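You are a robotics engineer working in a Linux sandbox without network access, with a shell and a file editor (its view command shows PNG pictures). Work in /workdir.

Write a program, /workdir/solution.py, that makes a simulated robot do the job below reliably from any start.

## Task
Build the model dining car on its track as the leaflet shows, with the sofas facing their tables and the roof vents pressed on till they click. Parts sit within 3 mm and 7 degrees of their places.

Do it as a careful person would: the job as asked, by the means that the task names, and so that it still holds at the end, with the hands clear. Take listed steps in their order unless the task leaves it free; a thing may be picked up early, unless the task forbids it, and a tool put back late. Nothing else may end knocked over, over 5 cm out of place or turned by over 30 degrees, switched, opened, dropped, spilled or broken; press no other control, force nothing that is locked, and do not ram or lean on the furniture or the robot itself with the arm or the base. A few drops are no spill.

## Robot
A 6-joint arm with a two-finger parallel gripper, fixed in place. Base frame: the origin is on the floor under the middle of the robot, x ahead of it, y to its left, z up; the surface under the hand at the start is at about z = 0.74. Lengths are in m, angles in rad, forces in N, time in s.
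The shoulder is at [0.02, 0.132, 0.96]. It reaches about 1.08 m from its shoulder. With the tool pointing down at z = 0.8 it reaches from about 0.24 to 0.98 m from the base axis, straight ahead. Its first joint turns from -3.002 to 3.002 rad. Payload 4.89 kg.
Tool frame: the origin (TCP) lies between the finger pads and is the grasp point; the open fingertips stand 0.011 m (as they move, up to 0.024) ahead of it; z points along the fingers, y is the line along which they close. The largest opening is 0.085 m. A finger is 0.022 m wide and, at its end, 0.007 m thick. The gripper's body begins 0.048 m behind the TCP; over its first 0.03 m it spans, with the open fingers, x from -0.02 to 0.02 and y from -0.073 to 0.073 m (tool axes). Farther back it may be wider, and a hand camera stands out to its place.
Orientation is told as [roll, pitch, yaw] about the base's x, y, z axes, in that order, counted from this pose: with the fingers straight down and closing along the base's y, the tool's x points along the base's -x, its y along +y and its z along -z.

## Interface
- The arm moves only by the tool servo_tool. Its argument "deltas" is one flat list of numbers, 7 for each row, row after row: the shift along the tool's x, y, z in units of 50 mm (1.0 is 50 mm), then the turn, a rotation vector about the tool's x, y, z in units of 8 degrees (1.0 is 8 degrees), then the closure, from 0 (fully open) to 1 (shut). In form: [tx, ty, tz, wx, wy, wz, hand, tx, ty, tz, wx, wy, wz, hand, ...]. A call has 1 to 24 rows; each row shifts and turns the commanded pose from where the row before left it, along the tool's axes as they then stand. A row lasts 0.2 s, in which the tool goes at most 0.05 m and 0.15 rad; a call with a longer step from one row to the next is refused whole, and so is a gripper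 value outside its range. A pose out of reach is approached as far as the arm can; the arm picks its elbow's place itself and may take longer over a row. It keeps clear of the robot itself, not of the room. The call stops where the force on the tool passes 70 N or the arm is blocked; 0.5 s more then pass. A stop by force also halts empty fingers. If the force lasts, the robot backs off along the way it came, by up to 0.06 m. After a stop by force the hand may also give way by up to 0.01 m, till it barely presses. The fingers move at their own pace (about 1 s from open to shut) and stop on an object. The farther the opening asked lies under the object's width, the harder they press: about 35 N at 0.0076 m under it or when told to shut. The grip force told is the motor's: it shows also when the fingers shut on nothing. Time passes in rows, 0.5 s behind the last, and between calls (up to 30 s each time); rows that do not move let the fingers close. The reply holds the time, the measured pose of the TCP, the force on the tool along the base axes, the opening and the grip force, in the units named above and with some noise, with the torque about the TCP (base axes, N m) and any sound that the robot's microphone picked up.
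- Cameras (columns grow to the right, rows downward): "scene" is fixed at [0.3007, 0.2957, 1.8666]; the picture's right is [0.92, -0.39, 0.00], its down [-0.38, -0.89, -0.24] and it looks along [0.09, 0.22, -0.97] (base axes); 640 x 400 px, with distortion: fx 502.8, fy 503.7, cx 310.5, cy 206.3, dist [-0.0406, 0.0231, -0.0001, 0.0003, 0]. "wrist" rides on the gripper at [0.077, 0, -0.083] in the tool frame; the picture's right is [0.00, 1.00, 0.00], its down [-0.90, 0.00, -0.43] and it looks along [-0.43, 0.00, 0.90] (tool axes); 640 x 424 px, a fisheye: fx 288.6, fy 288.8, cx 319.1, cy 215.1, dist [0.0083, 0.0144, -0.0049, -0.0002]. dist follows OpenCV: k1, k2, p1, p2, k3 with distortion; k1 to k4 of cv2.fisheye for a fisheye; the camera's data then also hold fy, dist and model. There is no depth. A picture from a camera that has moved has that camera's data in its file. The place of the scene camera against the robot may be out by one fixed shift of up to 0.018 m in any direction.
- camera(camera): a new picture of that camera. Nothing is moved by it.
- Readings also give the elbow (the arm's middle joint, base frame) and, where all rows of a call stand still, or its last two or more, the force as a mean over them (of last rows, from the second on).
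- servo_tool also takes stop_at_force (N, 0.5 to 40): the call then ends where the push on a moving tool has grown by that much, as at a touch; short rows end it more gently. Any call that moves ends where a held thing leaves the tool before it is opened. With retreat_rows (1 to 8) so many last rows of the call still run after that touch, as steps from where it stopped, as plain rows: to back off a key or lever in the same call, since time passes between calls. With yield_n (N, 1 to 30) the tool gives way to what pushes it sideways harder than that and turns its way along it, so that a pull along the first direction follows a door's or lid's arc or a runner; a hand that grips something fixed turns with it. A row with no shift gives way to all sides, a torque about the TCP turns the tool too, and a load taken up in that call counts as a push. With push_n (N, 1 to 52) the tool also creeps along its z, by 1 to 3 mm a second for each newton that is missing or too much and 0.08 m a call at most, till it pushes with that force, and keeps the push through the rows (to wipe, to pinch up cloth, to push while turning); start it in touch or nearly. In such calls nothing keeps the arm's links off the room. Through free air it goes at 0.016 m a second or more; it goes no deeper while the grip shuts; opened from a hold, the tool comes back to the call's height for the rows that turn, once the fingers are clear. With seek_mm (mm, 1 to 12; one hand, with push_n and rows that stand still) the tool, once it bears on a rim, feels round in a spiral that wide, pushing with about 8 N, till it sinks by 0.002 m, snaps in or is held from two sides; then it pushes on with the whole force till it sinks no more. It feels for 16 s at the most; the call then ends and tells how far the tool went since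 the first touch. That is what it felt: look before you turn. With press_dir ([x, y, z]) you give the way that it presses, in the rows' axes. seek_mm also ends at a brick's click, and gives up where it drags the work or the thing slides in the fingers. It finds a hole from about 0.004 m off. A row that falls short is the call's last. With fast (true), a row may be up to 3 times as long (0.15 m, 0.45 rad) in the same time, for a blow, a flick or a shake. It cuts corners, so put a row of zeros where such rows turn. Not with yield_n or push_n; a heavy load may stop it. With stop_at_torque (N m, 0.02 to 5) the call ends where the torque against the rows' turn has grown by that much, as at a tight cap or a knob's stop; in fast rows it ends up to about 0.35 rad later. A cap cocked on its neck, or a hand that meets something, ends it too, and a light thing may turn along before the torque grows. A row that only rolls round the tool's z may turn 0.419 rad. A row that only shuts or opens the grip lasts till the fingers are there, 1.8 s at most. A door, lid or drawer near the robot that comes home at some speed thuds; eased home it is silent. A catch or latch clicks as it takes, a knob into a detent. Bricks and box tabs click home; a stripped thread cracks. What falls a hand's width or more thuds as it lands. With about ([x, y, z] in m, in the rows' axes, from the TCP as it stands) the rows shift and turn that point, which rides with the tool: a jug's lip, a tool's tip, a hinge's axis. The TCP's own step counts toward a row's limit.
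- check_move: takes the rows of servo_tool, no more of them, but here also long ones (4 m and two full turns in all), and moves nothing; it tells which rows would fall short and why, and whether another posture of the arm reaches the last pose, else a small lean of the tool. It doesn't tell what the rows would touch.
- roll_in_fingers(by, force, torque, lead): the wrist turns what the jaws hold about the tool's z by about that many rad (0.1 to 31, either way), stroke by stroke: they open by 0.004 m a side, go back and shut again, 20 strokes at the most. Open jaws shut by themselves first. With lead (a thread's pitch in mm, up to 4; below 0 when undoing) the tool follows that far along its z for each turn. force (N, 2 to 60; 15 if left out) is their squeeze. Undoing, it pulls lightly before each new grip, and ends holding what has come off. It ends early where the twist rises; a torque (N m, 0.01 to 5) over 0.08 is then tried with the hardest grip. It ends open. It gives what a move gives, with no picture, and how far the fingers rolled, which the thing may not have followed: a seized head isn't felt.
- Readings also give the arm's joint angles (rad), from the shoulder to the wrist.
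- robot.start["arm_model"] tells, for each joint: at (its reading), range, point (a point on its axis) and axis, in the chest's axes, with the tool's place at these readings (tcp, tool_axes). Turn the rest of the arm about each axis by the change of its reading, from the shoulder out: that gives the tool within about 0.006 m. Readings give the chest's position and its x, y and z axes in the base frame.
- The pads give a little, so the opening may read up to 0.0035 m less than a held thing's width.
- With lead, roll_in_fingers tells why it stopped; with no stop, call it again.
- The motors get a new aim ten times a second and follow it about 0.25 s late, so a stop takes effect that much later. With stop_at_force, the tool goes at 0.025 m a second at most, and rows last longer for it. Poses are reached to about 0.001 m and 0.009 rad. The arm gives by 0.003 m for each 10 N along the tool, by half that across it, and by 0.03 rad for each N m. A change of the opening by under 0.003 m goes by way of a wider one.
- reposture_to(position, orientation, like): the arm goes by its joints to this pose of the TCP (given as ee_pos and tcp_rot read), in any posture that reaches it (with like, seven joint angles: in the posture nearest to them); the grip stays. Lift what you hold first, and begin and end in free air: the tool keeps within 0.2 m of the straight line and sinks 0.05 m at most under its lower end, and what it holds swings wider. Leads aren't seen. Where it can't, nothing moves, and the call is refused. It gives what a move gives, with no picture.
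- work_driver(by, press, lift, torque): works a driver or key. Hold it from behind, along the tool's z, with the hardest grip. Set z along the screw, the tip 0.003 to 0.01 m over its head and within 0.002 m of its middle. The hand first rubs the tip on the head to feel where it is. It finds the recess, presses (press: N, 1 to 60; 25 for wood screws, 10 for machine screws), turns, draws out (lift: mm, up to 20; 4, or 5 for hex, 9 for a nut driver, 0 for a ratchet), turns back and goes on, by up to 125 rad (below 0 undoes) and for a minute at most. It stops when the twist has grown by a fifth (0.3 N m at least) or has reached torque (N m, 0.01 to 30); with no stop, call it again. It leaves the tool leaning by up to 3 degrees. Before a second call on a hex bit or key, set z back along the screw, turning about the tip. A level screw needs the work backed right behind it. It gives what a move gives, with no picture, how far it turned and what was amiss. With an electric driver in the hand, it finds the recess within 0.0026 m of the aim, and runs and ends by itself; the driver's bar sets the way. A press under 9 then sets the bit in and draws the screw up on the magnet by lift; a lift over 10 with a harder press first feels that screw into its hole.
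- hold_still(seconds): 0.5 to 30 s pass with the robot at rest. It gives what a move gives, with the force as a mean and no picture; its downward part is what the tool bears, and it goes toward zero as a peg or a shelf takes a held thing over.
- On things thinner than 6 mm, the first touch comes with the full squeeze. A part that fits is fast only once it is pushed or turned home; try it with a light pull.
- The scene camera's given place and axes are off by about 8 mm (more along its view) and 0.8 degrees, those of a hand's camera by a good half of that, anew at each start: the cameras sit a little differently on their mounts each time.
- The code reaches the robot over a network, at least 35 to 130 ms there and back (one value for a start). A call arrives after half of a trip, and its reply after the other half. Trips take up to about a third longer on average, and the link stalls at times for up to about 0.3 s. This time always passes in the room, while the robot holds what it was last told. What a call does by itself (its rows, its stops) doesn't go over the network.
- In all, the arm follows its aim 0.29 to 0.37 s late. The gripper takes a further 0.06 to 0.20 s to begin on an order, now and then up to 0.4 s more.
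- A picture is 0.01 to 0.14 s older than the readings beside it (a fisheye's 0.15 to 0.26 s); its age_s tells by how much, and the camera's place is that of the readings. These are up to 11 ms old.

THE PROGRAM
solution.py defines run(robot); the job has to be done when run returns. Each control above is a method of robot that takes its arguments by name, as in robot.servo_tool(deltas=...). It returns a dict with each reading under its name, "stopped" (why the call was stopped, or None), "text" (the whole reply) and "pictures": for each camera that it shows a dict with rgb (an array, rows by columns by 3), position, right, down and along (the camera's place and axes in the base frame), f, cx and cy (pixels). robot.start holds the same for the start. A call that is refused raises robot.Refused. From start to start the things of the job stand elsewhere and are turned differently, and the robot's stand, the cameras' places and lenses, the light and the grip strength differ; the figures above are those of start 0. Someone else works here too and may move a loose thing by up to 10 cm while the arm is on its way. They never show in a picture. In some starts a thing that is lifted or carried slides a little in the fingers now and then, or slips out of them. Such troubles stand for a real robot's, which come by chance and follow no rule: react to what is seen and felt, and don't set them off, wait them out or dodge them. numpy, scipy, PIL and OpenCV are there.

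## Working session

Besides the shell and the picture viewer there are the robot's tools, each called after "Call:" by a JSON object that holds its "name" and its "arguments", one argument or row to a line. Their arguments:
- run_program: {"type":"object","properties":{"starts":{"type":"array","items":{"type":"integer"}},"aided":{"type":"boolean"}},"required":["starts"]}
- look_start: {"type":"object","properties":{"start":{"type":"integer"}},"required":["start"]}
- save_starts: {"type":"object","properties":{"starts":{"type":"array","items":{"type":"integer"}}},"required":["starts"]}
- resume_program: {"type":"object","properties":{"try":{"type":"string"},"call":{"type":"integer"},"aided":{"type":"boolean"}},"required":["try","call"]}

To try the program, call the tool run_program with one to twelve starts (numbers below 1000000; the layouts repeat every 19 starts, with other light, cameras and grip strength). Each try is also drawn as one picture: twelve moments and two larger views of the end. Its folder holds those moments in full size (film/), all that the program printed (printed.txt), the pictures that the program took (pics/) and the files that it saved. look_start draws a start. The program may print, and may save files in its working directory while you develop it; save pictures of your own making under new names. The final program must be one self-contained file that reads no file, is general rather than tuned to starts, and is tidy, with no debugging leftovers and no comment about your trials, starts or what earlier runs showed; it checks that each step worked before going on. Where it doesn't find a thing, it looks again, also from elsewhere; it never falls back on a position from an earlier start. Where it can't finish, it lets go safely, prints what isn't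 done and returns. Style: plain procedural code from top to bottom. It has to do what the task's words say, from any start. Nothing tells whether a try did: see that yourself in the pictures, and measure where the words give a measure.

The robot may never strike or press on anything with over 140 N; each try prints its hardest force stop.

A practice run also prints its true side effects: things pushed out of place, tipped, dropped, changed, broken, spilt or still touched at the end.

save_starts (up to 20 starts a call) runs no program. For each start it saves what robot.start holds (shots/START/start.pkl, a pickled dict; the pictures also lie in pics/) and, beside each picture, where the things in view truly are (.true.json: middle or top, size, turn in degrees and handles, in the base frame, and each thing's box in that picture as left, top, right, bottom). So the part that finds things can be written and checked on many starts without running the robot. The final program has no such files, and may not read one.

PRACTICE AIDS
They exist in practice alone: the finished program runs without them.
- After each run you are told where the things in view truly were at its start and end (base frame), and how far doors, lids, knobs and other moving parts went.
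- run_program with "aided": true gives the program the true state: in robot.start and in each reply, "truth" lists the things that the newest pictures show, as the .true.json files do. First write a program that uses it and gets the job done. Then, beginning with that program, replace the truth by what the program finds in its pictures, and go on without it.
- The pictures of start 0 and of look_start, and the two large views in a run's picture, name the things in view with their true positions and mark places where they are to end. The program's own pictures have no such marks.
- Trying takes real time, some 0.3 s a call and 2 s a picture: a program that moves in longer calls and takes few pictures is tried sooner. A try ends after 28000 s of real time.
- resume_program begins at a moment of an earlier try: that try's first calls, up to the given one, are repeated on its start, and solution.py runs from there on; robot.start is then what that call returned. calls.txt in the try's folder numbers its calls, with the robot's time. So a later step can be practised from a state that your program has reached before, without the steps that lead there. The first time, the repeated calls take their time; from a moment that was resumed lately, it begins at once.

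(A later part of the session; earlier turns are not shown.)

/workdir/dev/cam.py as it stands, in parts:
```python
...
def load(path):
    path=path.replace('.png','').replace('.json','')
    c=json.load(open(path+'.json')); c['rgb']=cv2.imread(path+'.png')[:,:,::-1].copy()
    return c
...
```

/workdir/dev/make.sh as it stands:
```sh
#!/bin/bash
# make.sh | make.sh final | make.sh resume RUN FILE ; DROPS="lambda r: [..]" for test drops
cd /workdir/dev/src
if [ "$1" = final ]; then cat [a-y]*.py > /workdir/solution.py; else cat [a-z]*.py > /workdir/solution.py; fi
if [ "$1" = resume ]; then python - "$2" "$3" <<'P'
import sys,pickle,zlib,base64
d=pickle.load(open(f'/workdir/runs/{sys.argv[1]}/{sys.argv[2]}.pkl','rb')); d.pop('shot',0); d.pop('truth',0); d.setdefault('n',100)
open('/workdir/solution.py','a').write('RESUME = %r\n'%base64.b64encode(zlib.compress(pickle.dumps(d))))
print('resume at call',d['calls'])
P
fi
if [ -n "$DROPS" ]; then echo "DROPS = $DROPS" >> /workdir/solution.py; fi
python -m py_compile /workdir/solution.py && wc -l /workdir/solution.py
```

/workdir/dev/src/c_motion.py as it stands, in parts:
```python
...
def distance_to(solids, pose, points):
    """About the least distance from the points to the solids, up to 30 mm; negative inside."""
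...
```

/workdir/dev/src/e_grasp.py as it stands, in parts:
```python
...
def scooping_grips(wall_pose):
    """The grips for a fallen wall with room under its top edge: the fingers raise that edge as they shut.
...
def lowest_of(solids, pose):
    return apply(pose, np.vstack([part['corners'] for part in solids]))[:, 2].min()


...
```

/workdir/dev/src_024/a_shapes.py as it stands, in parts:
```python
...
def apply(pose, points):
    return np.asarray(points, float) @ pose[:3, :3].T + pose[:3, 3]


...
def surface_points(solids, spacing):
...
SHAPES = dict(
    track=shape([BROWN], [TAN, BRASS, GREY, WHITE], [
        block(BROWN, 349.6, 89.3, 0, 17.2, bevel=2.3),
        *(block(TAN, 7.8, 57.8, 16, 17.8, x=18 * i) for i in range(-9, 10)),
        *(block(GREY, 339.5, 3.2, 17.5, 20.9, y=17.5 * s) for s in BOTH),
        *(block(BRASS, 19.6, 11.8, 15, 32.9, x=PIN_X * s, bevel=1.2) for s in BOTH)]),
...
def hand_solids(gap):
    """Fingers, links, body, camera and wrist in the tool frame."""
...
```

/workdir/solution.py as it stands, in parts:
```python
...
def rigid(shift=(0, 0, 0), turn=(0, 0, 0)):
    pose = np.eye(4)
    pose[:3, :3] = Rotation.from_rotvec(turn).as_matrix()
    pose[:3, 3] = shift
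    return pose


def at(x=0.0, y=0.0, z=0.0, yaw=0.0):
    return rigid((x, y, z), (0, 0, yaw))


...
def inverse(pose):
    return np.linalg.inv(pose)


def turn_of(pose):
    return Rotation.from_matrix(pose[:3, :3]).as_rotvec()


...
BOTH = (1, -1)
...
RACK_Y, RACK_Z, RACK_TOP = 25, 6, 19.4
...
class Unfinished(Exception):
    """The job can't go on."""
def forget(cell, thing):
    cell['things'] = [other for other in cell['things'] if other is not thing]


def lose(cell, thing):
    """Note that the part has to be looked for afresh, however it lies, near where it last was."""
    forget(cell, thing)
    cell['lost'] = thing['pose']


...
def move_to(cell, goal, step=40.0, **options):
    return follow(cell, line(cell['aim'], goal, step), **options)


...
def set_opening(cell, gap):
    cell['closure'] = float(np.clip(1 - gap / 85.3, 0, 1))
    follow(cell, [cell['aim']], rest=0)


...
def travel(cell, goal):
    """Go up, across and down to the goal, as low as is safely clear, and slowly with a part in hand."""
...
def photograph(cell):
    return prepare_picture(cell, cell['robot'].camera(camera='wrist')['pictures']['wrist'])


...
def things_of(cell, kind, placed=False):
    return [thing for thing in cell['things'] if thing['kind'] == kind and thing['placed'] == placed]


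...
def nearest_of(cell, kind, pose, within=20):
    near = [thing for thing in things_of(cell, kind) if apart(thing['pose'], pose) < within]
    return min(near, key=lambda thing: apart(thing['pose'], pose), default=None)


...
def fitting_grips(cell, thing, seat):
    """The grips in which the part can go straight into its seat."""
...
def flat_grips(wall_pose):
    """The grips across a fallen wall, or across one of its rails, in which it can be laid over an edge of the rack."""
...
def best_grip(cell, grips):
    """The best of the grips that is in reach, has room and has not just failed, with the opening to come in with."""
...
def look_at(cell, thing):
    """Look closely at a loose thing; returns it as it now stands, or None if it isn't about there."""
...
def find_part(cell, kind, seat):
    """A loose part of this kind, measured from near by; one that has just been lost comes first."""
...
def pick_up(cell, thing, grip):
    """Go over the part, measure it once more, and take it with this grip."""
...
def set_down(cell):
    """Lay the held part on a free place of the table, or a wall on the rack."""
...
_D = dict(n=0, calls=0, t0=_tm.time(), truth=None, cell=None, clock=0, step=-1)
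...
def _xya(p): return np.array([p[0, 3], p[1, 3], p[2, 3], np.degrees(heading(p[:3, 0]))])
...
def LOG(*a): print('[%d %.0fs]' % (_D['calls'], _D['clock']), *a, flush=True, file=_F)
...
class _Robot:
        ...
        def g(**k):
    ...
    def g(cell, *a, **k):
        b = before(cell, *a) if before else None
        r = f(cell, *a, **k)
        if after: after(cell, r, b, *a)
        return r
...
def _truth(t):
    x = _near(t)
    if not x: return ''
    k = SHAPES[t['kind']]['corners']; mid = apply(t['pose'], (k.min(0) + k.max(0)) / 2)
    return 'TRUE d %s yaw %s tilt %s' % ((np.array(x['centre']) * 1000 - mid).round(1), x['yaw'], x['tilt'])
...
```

```bash
cd /workdir; dev/make.sh; cat >> solution.py <<'E'
def let_go2(cell):
    photograph(cell); LOG('before p%d' % _D['n'], _xya(cell['tool']), cell['gap'], cell['force'], _truth(cell['held']))
    held, cell['held'] = cell['held'], None
    set_opening(cell, held['grip']['width'] + 9)
    photograph(cell); LOG('opened', _xya(cell['tool']), cell['gap'], cell['force'], _truth(held))
    for _ in range(4):
        move_to(cell, cell['aim'] @ at(z=-6), step=10)
        photograph(cell); LOG('up', _xya(cell['tool']), cell['gap'], cell['force'], _truth(held))
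    move_to(cell, cell['aim'] @ at(z=-35), step=10)
def install(cell, kind, place):
    global let_go
    cell['failed grips'] = []; cell['tries'] = 0
    stand = things_of(cell, 'empty_rack', True)[0]['pose']
    thing = look_at(cell, nearest_of(cell, 'wall', cell['track']['pose'], np.inf))
    grip = best_grip(cell, fitting_grips(cell, thing, cell['track']['pose'] @ at(z=60)))
    pick_up(cell, thing, grip)
    place = min([stand @ at(-20, s * 85, 30) @ at(yaw=k * np.pi) @ rigid(turn=(0.6 * s * (1 - 2 * k), 0, 0)) for s in BOTH for k in (0, 1)], key=lambda p: np.hypot(*p[:2, 3]) + 100 * np.linalg.norm(turn_of(inverse(p) @ thing['pose'])))
    travel(cell, place @ inverse(thing['in hand']))
    let_go(cell); lose(cell, thing)
    let_go = let_go2
    for width in (20, 7, 20):
        thing = find_part(cell, 'wall', stand)
        grip = best_grip(cell, [g for g in flat_grips(thing['pose']) if g['width'] == width])
        if not grip: LOG('no grip'); cell['lost'] = thing['pose']; forget(cell, thing); continue
        pick_up(cell, thing, grip)
        set_down(cell)
    raise Unfinished('experiment')
E
```

```text
1777 /workdir/solution.py
```

Call:
{"name": "run_program", "arguments": {
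  "starts": [54],
  "aided": true
}}

```text
start 54: the program crashed; ended at 199 s after 75 calls; force stops 0; side effects: car side0 is still touched; picture: runs/027_start54/film.png
truly, at the start (base frame, m): bogie middle [0.504, 0.443, 0.755], turned -97.0 degrees; bogie middle [0.444, -0.228, 0.755], turned -114.0 degrees; carriage floor middle [0.459, 0.08, 0.781], turned -85.0 degrees; model sofa middle [0.506, 0.347, 0.754], turned 115.0 degrees; model sofa middle [0.39, 0.27, 0.754], turned -40.0 degrees; model sofa middle [0.572, -0.309, 0.754], turned -51.0 degrees; model sofa middle [0.428, -0.134, 0.754], turned 70.0 degrees; model table middle [0.447, 0.355, 0.75], turned -164.0 degrees; model table middle [0.38, 0.075, 0.75], turned -127.0 degrees; model counter middle [0.437, 0.537, 0.759], turned -1.0 degrees; carriage end middle [0.483, -0.322, 0.765], turned 25.0 degrees; carriage end middle [0.635, -0.222, 0.765], turned -174.0 degrees; window wall middle [0.659, 0.395, 0.771], turned -86.0 degrees; window wall middle [0.709, 0.398, 0.771], turned -86.0 degrees; carriage roof middle [0.659, 0.057, 0.748], turned -91.0 degrees; roof vent middle [0.697, -0.139, 0.747], turned 70.0 degrees
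truly, at the end (base frame, m): bogie middle [0.504, 0.443, 0.755], turned -97.0 degrees; bogie middle [0.444, -0.228, 0.755], turned -114.0 degrees; carriage floor middle [0.459, 0.08, 0.781], turned -85.0 degrees; model sofa middle [0.506, 0.347, 0.754], turned 115.0 degrees; model sofa middle [0.39, 0.27, 0.754], turned -40.0 degrees; model sofa middle [0.572, -0.309, 0.754], turned -51.0 degrees; model table middle [0.447, 0.355, 0.75], turned -164.0 degrees; model counter middle [0.437, 0.537, 0.759], turned -1.0 degrees; carriage end middle [0.483, -0.322, 0.765], turned 25.0 degrees; carriage end middle [0.635, -0.222, 0.765], turned -174.0 degrees; window wall middle [0.625, 0.372, 0.753], turned -86.0 degrees; window wall middle [0.709, 0.398, 0.771], turned -86.0 degrees; carriage roof middle [0.659, 0.057, 0.748], turned -91.0 degrees; roof vent middle [0.697, -0.139, 0.747], turned 70.0 degrees; roof vent middle [0.608, -0.15, 0.747], turned 153.0 degrees; slotted rack middle [0.684, 0.397, 0.75], turned -86.0 degrees
Traceback (most recent call last):
  File "solution.py", line 1695, in run
    if RESUME is None: return _run(robot)
                              ~~~~^^^^^^^
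  File "solution.py", line 1637, in run
    install(cell, kind, place)
    ~~~~~~~^^^^^^^^^^^^^^^^^^^
  File "solution.py", line 1803, in install
    set_down(cell)
    ~~~~~~~~^^^^^^
  File "solution.py", line 1710, in g
    r = f(cell, *a, **k)
  File "solution.py", line 1341, in set_down
    raise Mishap('there is no room to lay it down')
<run_path>.Mishap: there is no room to lay it down
```

```bash
cd /workdir; sed -n '/step\|found wall\|LOCATE/,$p' runs/027_start54/log.txt | cut -c1-220 | grep -v "^    " | head -70
```

```text
[58 125s] LOCATE p015-018 45s [600.38 369.98 770.92 -85.82] -> (array([604.04, 370.3 , 742.51, -85.84]), 'tilt 59', np.float64(1.5172720301747222), 'TRUE d [ 1.8  1.1 -2.3] yaw -86.0 tilt 61')
[58 125s] found wall [604.04 370.3  742.51 -85.84] tilt 59 TRUE d [ 1.8  1.1 -2.3] yaw -86.0 tilt 61
[58 125s] grip of 24 0.0s None
[58 125s] no grip
[67 167s] p022 [651. 349. 974. -41.] 0.9s
[67 167s] p022 [651. 349. 974. -41.] 0.7s
[67 167s] p022 [651. 349. 974. -41.] 1.0s
[67 167s] LOCATE p019-022 50s [604.04 370.3  742.51 -85.84] -> (array([604.2 , 370.42, 742.47, -85.83]), 'tilt 59', np.float64(1.581139707556313), 'TRUE d [ 1.6  1.  -2.3] yaw -86.0 tilt 61')
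[67 167s] found wall [604.2  370.42 742.47 -85.83] tilt 59 TRUE d [ 1.6  1.  -2.3] yaw -86.0 tilt 61
[67 167s] grip of 24 0.1s ('SHIFT', [-266.0, -0.0], 7, 18, array([ 0.  , 18.16, 46.  ]), 'cost -2.6', 'stretch 476')
[68 187s]   at [650.63 349.07 974.3  -40.89] [-221.    9.] F [ 0.19 -0.09  0.08] gap 18.3 True
[69 191s]   at [624.93 371.97 796.8  -85.69] [-265.   -0.] F [ 0.05  0.21 -0.12] gap 18.3 True
[71 193s]   at [624.93 371.97 795.8  -85.69] [-265.   -0.] F [ 0.22 -0.03 -0.18] gap 18.3 True
[72 195s]   at [633.13 371.97 782.   -85.69] [-265.   -0.] F [ 0.09  0.08 -0.08] gap 18.3 True
[73 196s]   at [633.13 372.07 782.1  -85.69] [-265.   -0.] F [0.15 0.04 0.17] gap 18.3 True
[74 197s]   at [632.33 372.47 780.9  -85.69] [-265.   -0.] F [ 0.03 -0.21 -0.25] gap 18.3 True
[75 199s]   at [632.33 372.47 780.9  -85.69] [-265.   -0.] F [ 0.11  0.05 -0.18] gap 7.9 True
[75 199s] pick p023 gap 7.9 F [ 0.11  0.05 -0.18] [-0.42  0.   -0.54  0.   -1.5   0.  ] TRUE d [ 1.  -0.2 -2.3] yaw -86.0 tilt 62
[75 199s] CRASH Traceback (most recent call last):
  File "solution.py", line 1695, in run
  File "solution.py", line 1637, in run
  File "solution.py", line 1803, in install
  File "solution.py", line 1710, in g
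  File "solution.py", line 1341, in set_down
<run_path>.Mishap: there is no room to lay it down

[75 199s] fix [ 3.91  0.12  1.52 -8.13 11.61 -7.28] [-0.57 -0.33  0.  ] [ 76.83   0.08 -83.19] table 740.54 real 223
```

```bash
cd /workdir; cat >> solution.py <<'E'
def rack_places(cell):
    rack_pose = things_of(cell, 'empty_rack', True)[0]['pose']
    poses = [rack_pose @ at(-70, 42 * side, RACK_TOP, np.pi * (side > 0)) @ rigid((0, 29.6, 2.1), (np.pi / 2, 0, 0)) for side in BOTH]
    return sorted(poses, key=lambda p: np.hypot(*p[:2, 3]))[:1]
E
sed -i 's/for width in (20, 7, 20):/for width in (7, 20, 20):/' solution.py
```

```text
(no output)
```

Call:
{"name": "run_program", "arguments": {
  "starts": [54],
  "aided": true
}}

```text
start 54: the program ran to its end; ended at 344 s after 151 calls; force stops 0; side effects: none; picture: runs/028_start54/film.png
truly, at the start (base frame, m): bogie middle [0.504, 0.443, 0.755], turned -97.0 degrees; bogie middle [0.444, -0.228, 0.755], turned -114.0 degrees; carriage floor middle [0.459, 0.08, 0.781], turned -85.0 degrees; model sofa middle [0.506, 0.347, 0.754], turned 115.0 degrees; model sofa middle [0.39, 0.27, 0.754], turned -40.0 degrees; model sofa middle [0.572, -0.309, 0.754], turned -51.0 degrees; model sofa middle [0.428, -0.134, 0.754], turned 70.0 degrees; model table middle [0.447, 0.355, 0.75], turned -164.0 degrees; model table middle [0.38, 0.075, 0.75], turned -127.0 degrees; model counter middle [0.437, 0.537, 0.759], turned -1.0 degrees; carriage end middle [0.483, -0.322, 0.765], turned 25.0 degrees; carriage end middle [0.635, -0.222, 0.765], turned -174.0 degrees; window wall middle [0.659, 0.395, 0.771], turned -86.0 degrees; window wall middle [0.709, 0.398, 0.771], turned -86.0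 degrees; carriage roof middle [0.659, 0.057, 0.748], turned -91.0 degrees; roof vent middle [0.697, -0.139, 0.747], turned 70.0 degrees
truly, at the end (base frame, m): bogie middle [0.504, 0.443, 0.755], turned -97.0 degrees; bogie middle [0.444, -0.228, 0.755], turned -114.0 degrees; carriage floor middle [0.459, 0.08, 0.781], turned -85.0 degrees; model sofa middle [0.506, 0.347, 0.754], turned 115.0 degrees; model sofa middle [0.39, 0.27, 0.754], turned -40.0 degrees; model sofa middle [0.428, -0.134, 0.754], turned 70.0 degrees; model table middle [0.447, 0.355, 0.75], turned -164.0 degrees; model table middle [0.38, 0.075, 0.75], turned -127.0 degrees; model counter middle [0.437, 0.537, 0.759], turned -1.0 degrees; window wall middle [0.652, 0.323, 0.762], turned 94.0 degrees; window wall middle [0.709, 0.398, 0.771], turned -86.0 degrees; carriage roof middle [0.659, 0.057, 0.748], turned -91.0 degrees; slotted rack middle [0.684, 0.397, 0.75], turned -86.0 degrees; track plinth middle [0.565, 0.1, 0.756], turned -90.0 degrees; leaflet middle [0.894, 0.1, 0.873], turned -96.0 degrees
Not finished: experiment. Not in place: bogie, bogie, floor, counter, table, table, sofa, sofa, sofa, sofa, end, end, wall, wall, roof, vent, vent
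```

```bash
cd /workdir; sed -n '/step\|found wall\|LOCATE/,$p' runs/028_start54/log.txt | cut -c1-220 | grep -v "^    \|  at \[" | head -70
```

```text
[59 125s] LOCATE p015-018 46s [599.53 370.05 770.63 -86.04] -> (array([603.49, 370.83, 742.49, -85.91]), 'tilt 59', np.float64(1.5590217591671927), 'TRUE d [ 1.3  0.6 -2.2] yaw -86.0 tilt 61')
[59 125s] found wall [603.49 370.83 742.49 -85.91] tilt 59 TRUE d [ 1.3  0.6 -2.2] yaw -86.0 tilt 61
[59 125s] grip of 24 0.1s ('SHIFT', [-266.0, -0.0], 7, 18, array([ 0.  , 18.16, 46.  ]), 'cost -3.5', 'stretch 477')
[69 163s] pick p019 gap 7.6 F [-0.1 -0.1  0.3] [-0.22  0.    0.14  0.    3.39  0.  ] TRUE d [ 2.4  0.6 -2.2] yaw -86.0 tilt 62
[73 179s] STOPPED stopped in row 16: the force on the tool changed by as much as was asked; the commanded pose now lies on the row's line, as far along as the tool got [0.2, 1.1, -0.2]
[74 179s] before p20 [631.03 322.33 783.3   94.23] 7.6 [ 0.2  1.1 -0.2] TRUE d [ 0.7  0.3 -3.1] yaw 94.0 tilt 94
[76 181s] opened [629.73 321.83 783.5   94.17] 15.6 [-0.14 -0.09  0.25] TRUE d [-0.3  0.3 -3.1] yaw 94.0 tilt 90
[78 182s] up [630.63 321.33 789.5   94.17] 15.6 [ 0.15 -0.34 -0.04] TRUE d [-0.3  0.3 -3.1] yaw 94.0 tilt 90
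[80 184s] up [630.23 322.03 796.2   94.17] 15.6 [-0.13 -0.35 -0.06] TRUE d [-0.3  0.3 -3.1] yaw 94.0 tilt 90
[82 185s] up [630.73 322.83 802.2   94.17] 15.6 [-0.36 -0.2   0.  ] TRUE d [-0.3  0.3 -3.1] yaw 94.0 tilt 90
[84 187s] up [630.83 321.33 808.6   94.17] 15.6 [ 0.51 -0.33  0.17] TRUE d [-0.3  0.3 -3.1] yaw 94.0 tilt 90
[85 189s] set down [677.   325.57 765.23 -85.77] tilt 90 track [-225.99  112.54   24.76]
[96 215s] p029 [672. 300. 976. -44.] 0.9s
[96 215s] p029 [672. 300. 976. -44.] 0.7s
[96 215s] p029 [672. 300. 976. -44.] 1.4s
[96 215s] LOCATE p026-029 51s [677.   325.57 765.23 -85.77] -> (array([675.74, 325.39, 761.84, -85.89]), 'tilt 88', np.float64(1.3606913502862394), 'TRUE d [ 1.   0.4 -0.6] yaw 94.0 tilt 90')
[96 215s] found wall [675.74 325.39 761.84 -85.89] tilt 88 TRUE d [ 1.   0.4 -0.6] yaw 94.0 tilt 90
[96 215s] grip of 24 0.2s ('SHIFT', [-266.0, 0.0], 20, 31, array([86.  , 18.02, 10.  ]), 'cost 2.1', 'stretch 554')
[103 251s] pick p030 gap 20.8 F [0.18 0.19 0.07] [-0.22  0.    0.34  0.    0.89  0.  ] TRUE d [ 0.9 -0.2 -0.6] yaw 94.0 tilt 90
[105 257s] STOPPED stopped in row 17: the force on the tool changed by as much as was asked; the commanded pose now lies on the row's line, as far along as the tool got [0.1, -0.6, 1.0]
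[106 257s] before p31 [670.33 238.03 781.   -85.92] 20.8 [ 0.1 -0.6  1. ] TRUE d [ 0.7  0.  -0.6] yaw 94.0 tilt 91
[108 259s] opened [670.73 238.83 780.5  -85.92] 28.400000000000002 [ 0.28  0.   -0.07] TRUE d [ 0.7  0.  -0.6] yaw 94.0 tilt 90
[110 260s] up [670.33 237.93 786.7  -85.92] 28.7 [0.15 0.04 0.  ] TRUE d [ 0.7  0.  -0.6] yaw 94.0 tilt 90
[112 262s] up [670.83 238.83 792.1  -85.92] 28.7 [ 0.25  0.06 -0.04] TRUE d [ 0.7  0.  -0.6] yaw 94.0 tilt 90
[114 264s] up [670.63 238.93 799.   -85.92] 28.7 [-0.2   0.19  0.48] TRUE d [ 0.7  0.  -0.6] yaw 94.0 tilt 90
[116 265s] up [669.33 238.33 805.2  -85.92] 28.7 [ 0.29 -0.16 -0.12] TRUE d [ 0.7  0.  -0.6] yaw 94.0 tilt 90
[117 267s] set down [674.08 324.72 762.51 -85.92] tilt 90 track [-225.14  109.62   22.05]
[128 292s] p040 [671. 301. 974. -45.] 0.9s
[128 292s] p040 [671. 301. 974. -45.] 0.8s
[128 292s] p040 [671. 301. 974. -45.] 1.7s
[128 292s] LOCATE p037-040 41s [674.08 324.72 762.51 -85.92] -> (array([674.32, 324.29, 761.58, -85.98]), 'tilt 88', np.float64(1.4797003219117966), 'TRUE d [ 0.4  0.5 -0.3] yaw 94.0 tilt 90')
[128 292s] found wall [674.32 324.29 761.58 -85.98] tilt 88 TRUE d [ 0.4  0.5 -0.3] yaw 94.0 tilt 90
[128 292s] grip of 24 0.4s ('SHIFT', [-266.0, 0.0], 20, 31, array([86.  , 18.02, 10.  ]), 'cost 2.1', 'stretch 553')
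[136 325s] pick p041 gap 20.9 F [-0.17  0.17 -0.12] [-0.44  0.    0.08  0.    4.09  0.  ] TRUE d [ 0.4  0.1 -0.3] yaw 94.0 tilt 90
[138 331s] STOPPED stopped in row 16: the force on the tool changed by as much as was asked; the commanded pose now lies on the row's line, as far along as the tool got [0.7, 0.2, 0.1]
[139 331s] before p42 [672.73 238.63 780.3  -85.81] 20.9 [0.7 0.2 0.1] TRUE d [ 1.4  0.3 -0.3] yaw 94.0 tilt 91
[141 333s] opened [672.13 238.13 780.3  -85.81] 28.400000000000002 [-0.06 -0.03  0.04] TRUE d [ 0.4 -0.7 -0.3] yaw 94.0 tilt 90
[143 334s] up [672.03 238.23 786.6  -85.81] 28.400000000000002 [-0.31 -0.17 -0.31] TRUE d [ 0.4 -0.7 -0.3] yaw 94.0 tilt 90
[145 336s] up [672.83 237.73 792.7  -85.81] 28.400000000000002 [ 0.02 -0.02 -0.05] TRUE d [ 0.4 -0.7 -0.3] yaw 94.0 tilt 90
[147 337s] up [673.53 237.23 798.6  -85.81] 28.400000000000002 [ 0.08 -0.08  0.  ] TRUE d [ 0.4 -0.7 -0.3] yaw 94.0 tilt 90
[149 339s] up [672.83 237.93 804.9  -85.81] 28.400000000000002 [-0.16 -0.19  0.2 ] TRUE d [ 0.4 -0.7 -0.3] yaw 94.0 tilt 90
[150 341s] set down [676.31 325.56 762.15 -85.8 ] tilt 90 track [-225.98  111.85   21.68]
[151 344s] fix [ 4.12  0.11  1.55 -8.21 11.12 -6.08] [-0.57 -0.37  0.  ] [ 76.86   0.06 -83.16] table 740.47 real 402
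```

```bash
cd /workdir; cat /tmp/m.py | head -40; cat > /tmp/o.py <<'E'
exec(open('/workdir/dev/off.py').read())
cell=pickle.load(open('/workdir/runs/025_start54/t18.pkl','rb'))['cell']
rp=things_of(cell,'empty_rack',True)[0]['pose']
for over in (20,17,15,13,11,9):
    pose=rp@at(0,42,RACK_TOP,np.pi)@rigid((0,49.6-over,2.1),(np.pi/2,0,0))
    g=scooping_grips(pose)[4]
    pts=apply(rp,surface_points(SHAPES['empty_rack']['solids'],1.5))
    print(over,[round(distance_to(hand_solids(gap),pose@t,pts),1) for t,gap in ((g['way'][0],27),(g['way'][0],15),(g['way'][1],4))],[round(lowest_of(hand_solids(gap),pose@t)-cell['table'],1) for t,gap in ((g['way'][0],27),(g['way'][1],4))])
E
python /tmp/o.py
```

```text
exec(open('/workdir/dev/t_grip.py').read().split("if __name__")[0].split("\nfor ")[0])
for run,n in (('024_start36',84),('024_start28',92),('024_start19',100),('024_start29',89),('024_start33',86),('024_start22',113)):
    cell,_,_=loadp(run,n); cell['failed grips']=[]; cell['tries']=0; cell['held']=None
    w=[t for t in cell['things'] if t['kind']=='wall' and not t['placed']]
    if not w:
        L=sorted(glob.glob(f'/workdir/runs/{run}/t*.pkl')); 
        cell['things'].append(dict(kind='wall',placed=False,pose=at(411.3,575.2,756,np.radians(-45))@rigid(turn=(.07,0,0)) if '19' in run else at(378.93,545.96,761,np.radians(133.07))@rigid(turn=(np.pi/2,0,0)) if '33' in run else at(353,528,753,np.radians(-46))@rigid(turn=(-2.0,0,0))@at(z=-25)))
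        w=cell['things'][-1:]
    w=w[0]; t0=time.time(); cell['held']=w; seat=seat_of(cell,'wall',STEPS[13][1]); cell['held']=None
    things=cell['things']; g=choose_grip(cell,w,seat)
    cl=apply(w['pose'],SHAPES['wall']['cloud']); cell['held']=w
    print(run,xya(w['pose']),g and (g['width'],g['rest'] is not None,len(g['way']),g['tool'][:3,3],round(g['cost'],1)),'under',under_car(cell,w),cell['track']['pose'][:3,:3].T@ways_out(cell,w,obstacle_points(cell))[0],'%.1fs'%(time.time()-t0))
    if g:
        cell['tool']=cell['aim']=g['pose']@g['way'][-1]; cell['robot']=Mock(cell); w.update({'in hand':inverse(g['tool']),'grip':g,'gap':g['width'],'pose':g['pose']}); cell['gap']=g['width']; cell['closure']=1.; p0=cell['tool'][:3,3].copy()
        try:
            draw_out(cell); print('    drawn',cell['track']['pose'][:3,:3].T@(cell['tool'][:3,3]-p0))
            if g['rest'] is not None: set_down(cell); print('    set down',apply(inverse(cell['track']['pose']),w['pose'][:3,3]))
        except Mishap as e: print('   ',e)
20 [np.float64(5.9), np.float64(2.6), np.float64(17.2)] [np.float64(3.1), np.float64(40.7)]
17 [np.float64(6.0), np.float64(2.7), np.float64(16.0)] [np.float64(3.1), np.float64(40.7)]
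15 [np.float64(5.9), np.float64(2.8), np.float64(15.9)] [np.float64(3.1), np.float64(40.7)]
13 [np.float64(4.6), np.float64(1.4), np.float64(15.6)] [np.float64(3.1), np.float64(40.7)]
11 [np.float64(3.3), np.float64(0.0), np.float64(15.9)] [np.float64(3.1), np.float64(40.7)]
9 [np.float64(1.9), np.float64(-1.4), np.float64(15.9)] [np.float64(3.1), np.float64(40.7)]
```

```bash
cd /workdir; cat dev/ed.py; cat dev/src/b_vision.py
```

```text
def edit(f,*pairs):
    s=open('/workdir/dev/src/'+f).read()
    for a,b in pairs:
        assert s.count(a)==1,(f,a,s.count(a))
        s=s.replace(a,b)
    open('/workdir/dev/src/'+f,'w').write(s)
def between(f,a,b,new):
    s=open('/workdir/dev/src/'+f).read(); i=s.index(a); j=s.index(b,i) if b else len(s)
    open('/workdir/dev/src/'+f,'w').write(s[:i]+new+s[j:])
# ---------------------------------------------------------------- pictures

# Colour, then log(red / green), log(blue / green) and log(brightness), all against the table's.
PALETTE = np.array([
    (GREEN, 0.0, 0.0, 0.0), (GREEN, 0.03, 0.0, -0.7),
    (DARK, 0.23, 0.29, -0.5), (DARK, 0.2, 0.22, -1.0), (DARK, 0.1, 0.06, -1.6),
    (GREY, 0.23, 0.24, 0.05), (WHITE, 0.25, 0.19, 0.6),
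    (TAN, 0.45, -0.05, 0.25), (TAN, 0.46, -0.13, -0.15),
    (BROWN, 0.48, 0.07, -0.45), (BROWN, 0.4, 0.16, -0.15), (BROWN, 0.45, -0.25, -1.1),
    (BLUE, -0.05, 0.63, -0.4), (BLUE, -0.24, 0.55, -1.0), (BLUE, 0.03, 0.5, 0.0),
    (PURPLE, 0.72, 0.78, -0.7), (PURPLE, 0.45, 0.54, 0.0), (PURPLE, 0.56, 0.57, -1.3),
    (BRASS, 0.45, -0.5, 0.2), (BRASS, 0.42, -0.85, -0.6),
    (RED, 1.25, 0.1, -0.6), (RED, 0.85, 0.12, -0.1)])


def colour_labels(cell, image):
    logs = np.log(cv2.GaussianBlur(image, (0, 0), 0.7) + 4)
    tones = np.dstack([logs[..., 0] - logs[..., 1], logs[..., 2] - logs[..., 1], logs.mean(2)])
    greenish = (tones[..., 0] < -0.08) & (tones[..., 1] < -0.2) & (image[..., 1] > 55)
    if greenish.mean() > 0.03:
        cell['table tone'] = np.median(tones[greenish], axis=0)
    tones = (tones - cell['table tone']) * (1, 1, 0.3)
    samples = PALETTE[:, 1:] * (1, 1, 0.3)
    nearest = ((samples ** 2).sum(1) - 2 * tones @ samples.T).argmin(2)
    return PALETTE[nearest, 0].astype(np.uint8)


def given_pose(shot):
    pose = at(*np.array(shot['position']) * 1000)
    pose[:3, :3] = Rotation.from_matrix(np.array([shot['right'], shot['down'], shot['along']]).T).as_matrix()
    return pose


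def prepare_picture(cell, shot):
    """A hand camera's picture with its colour labels; what the hand covers is HIDDEN."""
    image, given = shot['rgb'].astype(np.float32), given_pose(shot)
    picture = dict(image=image, given=given, tool=given @ inverse(cell['mount']), hand=hand_solids(cell['gap'])[:7],
                   focal=np.array([shot['f'], shot['fy']]), centre=np.array([shot['cx'], shot['cy']]),
                   dist=shot['dist'], labels=colour_labels(cell, image))
    rows, columns = np.indices(image.shape[:2])
    hidden = (np.hypot(columns - shot['cx'], rows - shot['cy']) > 1.08 * shot['f']).astype(np.uint8)
    for part in picture['hand']:
        outline = np.linspace(part['ends'][:, 0], part['ends'][:, 1], 6).reshape(-1, 3)
        pixels = project(cell, picture, apply(picture['tool'], outline))
        cv2.fillConvexPoly(hidden, cv2.convexHull(pixels.astype(np.int32)), 1)
    picture['labels'][cv2.dilate(hidden, np.ones((5, 5))) > 0] = HIDDEN
    return picture


def camera_pose(cell, picture):
    return picture['given'] @ cell['camera fix']


def fisheye(picture, points):
    off_axis = np.hypot(points[:, 0], points[:, 1]) + 1e-9
    angle = np.arctan2(off_axis, points[:, 2])
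    bent = angle * np.polyval([*picture['dist'][3::-1], 1], np.minimum(angle, 1.5) ** 2)
    return points[:, :2] * (bent / off_axis)[:, None] * picture['focal'] + picture['centre']


def project(cell, picture, points):
    return fisheye(picture, apply(inverse(camera_pose(cell, picture)), points))


def plan_view(cell, picture, low, high, z, step):
    """The picture's labels on the level plane at z, between two corners."""
    x, y = np.meshgrid(np.arange(low[0], high[0], step), np.arange(low[1], high[1], step))
    pixels = project(cell, picture, np.c_[x.ravel(), y.ravel(), np.full(x.size, z)])
    return cv2.remap(picture['labels'], pixels.reshape(*x.shape, 2).astype(np.float32), None,
                     cv2.INTER_NEAREST, borderValue=HIDDEN)


# ---------------------------------------------------------------- finding things by their outlines

def match_outline(cell, picture, kind, poses, reach):
    """Slide each pose level by up to reach till its outline covers the part's colours best.

    Returns (overlap, share of table around it, pose) for each pose, the best first.
    """
    model = SHAPES[kind]
    eye = camera_pose(cell, picture)[:3, 3]
    z = apply(poses[0], model['corners'])[:, 2].min() + 10
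    step = 0.5 + model['radius'] / 80
    outlines = []
    for pose in poses:
        rays = [apply(pose, part['corners']) - eye for part in model['outline']]
        outlines.append([eye[:2] + ray[:, :2] * (z - eye[2]) / np.minimum(ray[:, 2:], -30) for ray in rays])
    extent = np.vstack([points for outline in outlines for points in outline])
    low, high = extent.min(0) - 9 * step, extent.max(0) + 9 * step
    if (high - low).max() > 700 * step:
        return []
    labels = plan_view(cell, picture, low - reach, high + reach, z, step)
    own, table, seen = (layer.astype(np.float32) for layer in
                        (np.isin(labels, model['colours']), labels == GREEN, labels != HIDDEN))
    matches = []
    for pose, outline in zip(poses, outlines):
        inside = np.zeros(((high - low) / step).astype(int)[::-1], np.float32)
        for points in outline:
            cv2.fillConvexPoly(inside, cv2.convexHull(((points - low) / step * 8).astype(np.int32)), 1, shift=3)
        ring = cv2.dilate(inside, np.ones((15, 15))) - inside
        covered, area, spill = (cv2.matchTemplate(layer, mask, cv2.TM_CCORR)
                                for layer, mask in ((own, inside), (seen, inside), (own, ring)))
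        overlap = covered / (area + spill + 0.25 * (inside.sum() - area) + 1)
        row, column = np.unravel_index(overlap.argmax(), overlap.shape)
        around = np.s_[row:row + ring.shape[0], column:column + ring.shape[1]]
        on_table = (table[around] * ring).sum() / ((seen[around] * ring).sum() + 1)
        matches.append((overlap[row, column], on_table, at(column * step - reach, row * step - reach) @ pose))
    return sorted(matches, key=lambda match: -match[0])


def colour_blobs(cell, picture, kind):
    """Where on the table the picture shows about enough of the part's main colour."""
    model = SHAPES[kind]
    eye = camera_pose(cell, picture)[:3, 3]
    span = 1.7 * (eye[2] - cell['table'])
    step = span / 300
    labels = plan_view(cell, picture, eye - span, eye + span, cell['table'] + min(model['height'] / 2, 25), step)
    mask = np.isin(labels, model['main']).astype(np.uint8)
    join = int(model['radius'] / 12 / step) * 2 + 1
    mask = cv2.morphologyEx(cv2.morphologyEx(mask, cv2.MORPH_CLOSE, np.ones((join, join))),
                            cv2.MORPH_OPEN, np.ones((join + 2, join + 2)))
    _, blobs, stats, centres = cv2.connectedComponentsWithStats(mask)
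    footprint = np.prod(np.ptp(model['corners'][:, :2], axis=0)) / step ** 2
    rim = cv2.dilate(blobs.astype(np.uint16), np.ones((9, 9))) * (mask == 0)
    beside_table = (np.bincount(rim[labels == GREEN], minlength=len(stats))
                    > 0.2 * np.bincount(rim[labels != HIDDEN], minlength=len(stats)))
    sized = (stats[:, 4] > 0.25 * footprint) & (stats[:, 4] < 5 * footprint)
    return eye[:2] - span + centres[1:][(sized & beside_table)[1:]] * step


# ---------------------------------------------------------------- measuring things by their edges

def visible_edges(solids, eye):
    """Points about 2.5 pixels apart on the edges that show from eye, their directions and weights.

    The edges of the grey steel rails are left out: their glints would mislead.
    """
    ends, normals = (np.vstack([part[key] for part in solids if part['colour'] != GREY])
                     for key in ('ends', 'normals'))
    facing = np.einsum('ekj,ej->ek', normals, eye - ends[:, 0]) > 0
    sharp = (normals[:, 0] * normals[:, 1]).sum(1) < 0.5
    ends = ends[(facing[:, 0] != facing[:, 1]) | (facing.all(1) & sharp)]
    lengths = np.linalg.norm(ends[:, 1] - ends[:, 0], axis=1)
    counts = (115 * lengths / np.linalg.norm(ends.mean(1) - eye, axis=1) + 0.7).astype(int)
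    edge = np.repeat(np.arange(len(ends)), counts)
    share = (np.arange(len(edge)) - (np.cumsum(counts) - counts)[edge] + 0.5) / counts[edge]
    points = ends[edge, 0] + share[:, None] * (ends[edge, 1] - ends[edge, 0])
    along = (ends[edge, 1] - ends[edge, 0]) / lengths[edge, None]
    aside = np.cross(points - eye, along) * 0.0003
    (depth_a, colour_a, normal_a), (depth_b, colour_b, normal_b) = (
        cast(solids, eye, points - eye + aside * s) for s in BOTH)
    depth_a, depth_b = np.minimum(depth_a, 9), np.minimum(depth_b, 9)
    plain = (colour_a == colour_b) & ((normal_a * normal_b).sum(1) > 0.6) & (abs(depth_a - depth_b) < 0.02)
    shows = (np.maximum(depth_a, depth_b) > 0.995) & ~plain
    return points[shows], along[shows], np.where(colour_a == colour_b, 0.5, 1.0)[shows]


def unobstructed(cell, picture, thing, points):
    """Which points the hand and the other things leave in view."""
    eye = camera_pose(cell, picture)[:3, 3]
    clear = np.ones(len(points), bool)
    others = [(SHAPES[other['kind']]['solids'], other['pose']) for other in cell['things'] if other is not thing]
    for solids, pose in [(picture['hand'], picture['tool']), *others]:
        origin = apply(inverse(pose), eye)
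        rays = apply(inverse(pose), points) - origin
        corners = np.vstack([part['corners'] for part in solids])
        with np.errstate(divide='ignore', invalid='ignore'):
            slabs = np.sort([(corners.min(0) - origin) / rays, (corners.max(0) - origin) / rays], axis=0)
        close = clear & (slabs[0].max(1) < np.minimum(slabs[1].min(1), 1))
        if close.any():
            clear[close] = cast(solids, origin, rays[close])[0] > 0.995
    return clear


def find_edges(cell, picture, thing, pose, reach):
    """For points on the thing's edges, the edge that the picture shows within reach pixels."""
    eye = camera_pose(cell, picture)[:3, 3]
    points, along, weights = visible_edges(SHAPES[thing['kind']]['solids'], apply(inverse(pose), eye))
    pixels = project(cell, picture, apply(pose, points))
    use = ((pixels > 5) & (pixels < np.array(picture['labels'].shape[::-1]) - 6)).all(1)
    use &= np.linalg.norm((pixels - picture['centre']) / picture['focal'], axis=1) < 1.02
    use[use] = unobstructed(cell, picture, thing, apply(pose, points[use]))
    if use.sum() < 8:
        return None
    points, pixels, weights = points[use], pixels[use], weights[use]
    tangents = project(cell, picture, apply(pose, points + 0.05 * along[use])) - pixels
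    tangents /= np.linalg.norm(tangents, axis=1, keepdims=True)
    normals = tangents[:, ::-1] * (-1, 1)
    offsets = np.arange(-reach - 1.5, reach + 1.6, 0.5)
    lines = pixels[:, None] + offsets[:, None] * normals[:, None]
    profile = sum(cv2.remap(picture['image'], (lines + s * tangents[:, None]).astype(np.float32), None,
                            cv2.INTER_CUBIC) for s in (-1, 0, 1)) / 3
    slope = np.linalg.norm(profile[:, 3:] - profile[:, :-3], axis=2)
    offsets = offsets[1:-4] + 0.75
    before, here, after = slope[:, :-2], slope[:, 1:-1], slope[:, 2:]
    merit = ((here > before) & (here >= after)) * np.sqrt(here) * np.exp(-0.5 * (offsets / reach) ** 2)
    best = np.arange(len(points)), merit.argmax(1)
    found = offsets[best[1]] + 0.25 * (before - after)[best] / np.minimum((before + after - 2 * here)[best], -1e-3)
    strength = np.clip((here[best] - 4) / 20, 0, 1) * (merit[best] > 0)
    return dict(picture=picture, points=points, normals=normals, weights=weights * strength,
                targets=pixels + np.clip(found, -2 * reach, 2 * reach)[:, None] * normals)


def edge_errors(cell, edges, pose, frame):
    """Pixel errors, and how they change as the thing moves in frame and as the camera fix does."""
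    picture = edges['picture']
    camera = camera_pose(cell, picture)
    seen = apply(inverse(camera) @ pose, edges['points'])
    errors, *nudged = (((fisheye(picture, seen + nudge) - edges['targets']) * edges['normals']).sum(1)
                       for nudge in np.vstack([np.zeros(3), 0.01 * np.eye(3)]))
    gradient = (np.array(nudged) - errors).T / 0.01
    framed = gradient @ camera[:3, :3].T @ frame[:3, :3]
    levers = apply(inverse(frame) @ pose, edges['points'])
    return errors, np.hstack([framed, np.cross(levers, framed), -gradient, -np.cross(seen, gradient)])


def adjust_pose(cell, edge_sets, pose, frame, spread, moved, scale):
    """Move the pose, and with twelve spreads the camera fix too, onto the edges found."""
    stiffness = 1 / (np.array(spread) + 1e-7) ** 2
    strength = np.concatenate([edges['weights'] for edges in edge_sets])
    for _ in range(2):
        errors, slopes = map(np.concatenate, zip(*(edge_errors(cell, edges, pose, frame) for edges in edge_sets)))
        slopes, change = slopes[:, :len(spread)], np.zeros(len(spread))
        for widen in (4, 2, 1, 1, 1):
            weighted = slopes.T * strength / (1 + ((errors + slopes @ change) / (scale * widen)) ** 2)
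            change = -np.linalg.solve(weighted @ slopes + np.diag(stiffness), weighted @ errors + stiffness * moved)
        pose = frame @ rigid(change[:3], change[3:6]) @ inverse(frame) @ pose
        if len(spread) > 6:
            cell['camera fix'] = cell['camera fix'] @ rigid(change[6:9], change[9:])
        moved = moved + change
    on_edge = np.minimum(4 * strength, 1) * (abs(errors + slopes @ change) < 0.7)
    return pose, moved, on_edge.mean()


def fit_edges(cell, pictures, thing, spread, reaches=(3, 2, 1.5), frame=None):
    """The thing's pose that fits its edges best, and the share of its edges that then show.

    spread tells how far it may shift and turn along the axes of frame; these are the
    base's axes at the thing's own origin unless given.
    """
    pose, moved, quality = thing['pose'], np.zeros(len(spread)), 0.0
    frame = at(*pose[:3, 3]) if frame is None else frame
    for reach in reaches:
        edge_sets = [edges for picture in pictures if (edges := find_edges(cell, picture, thing, pose, reach))]
        if not edge_sets:
            return thing['pose'], 0.0
        pose, moved, quality = adjust_pose(cell, edge_sets, pose, frame, spread, moved, max(0.3, reach / 5))
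    return pose, quality
```

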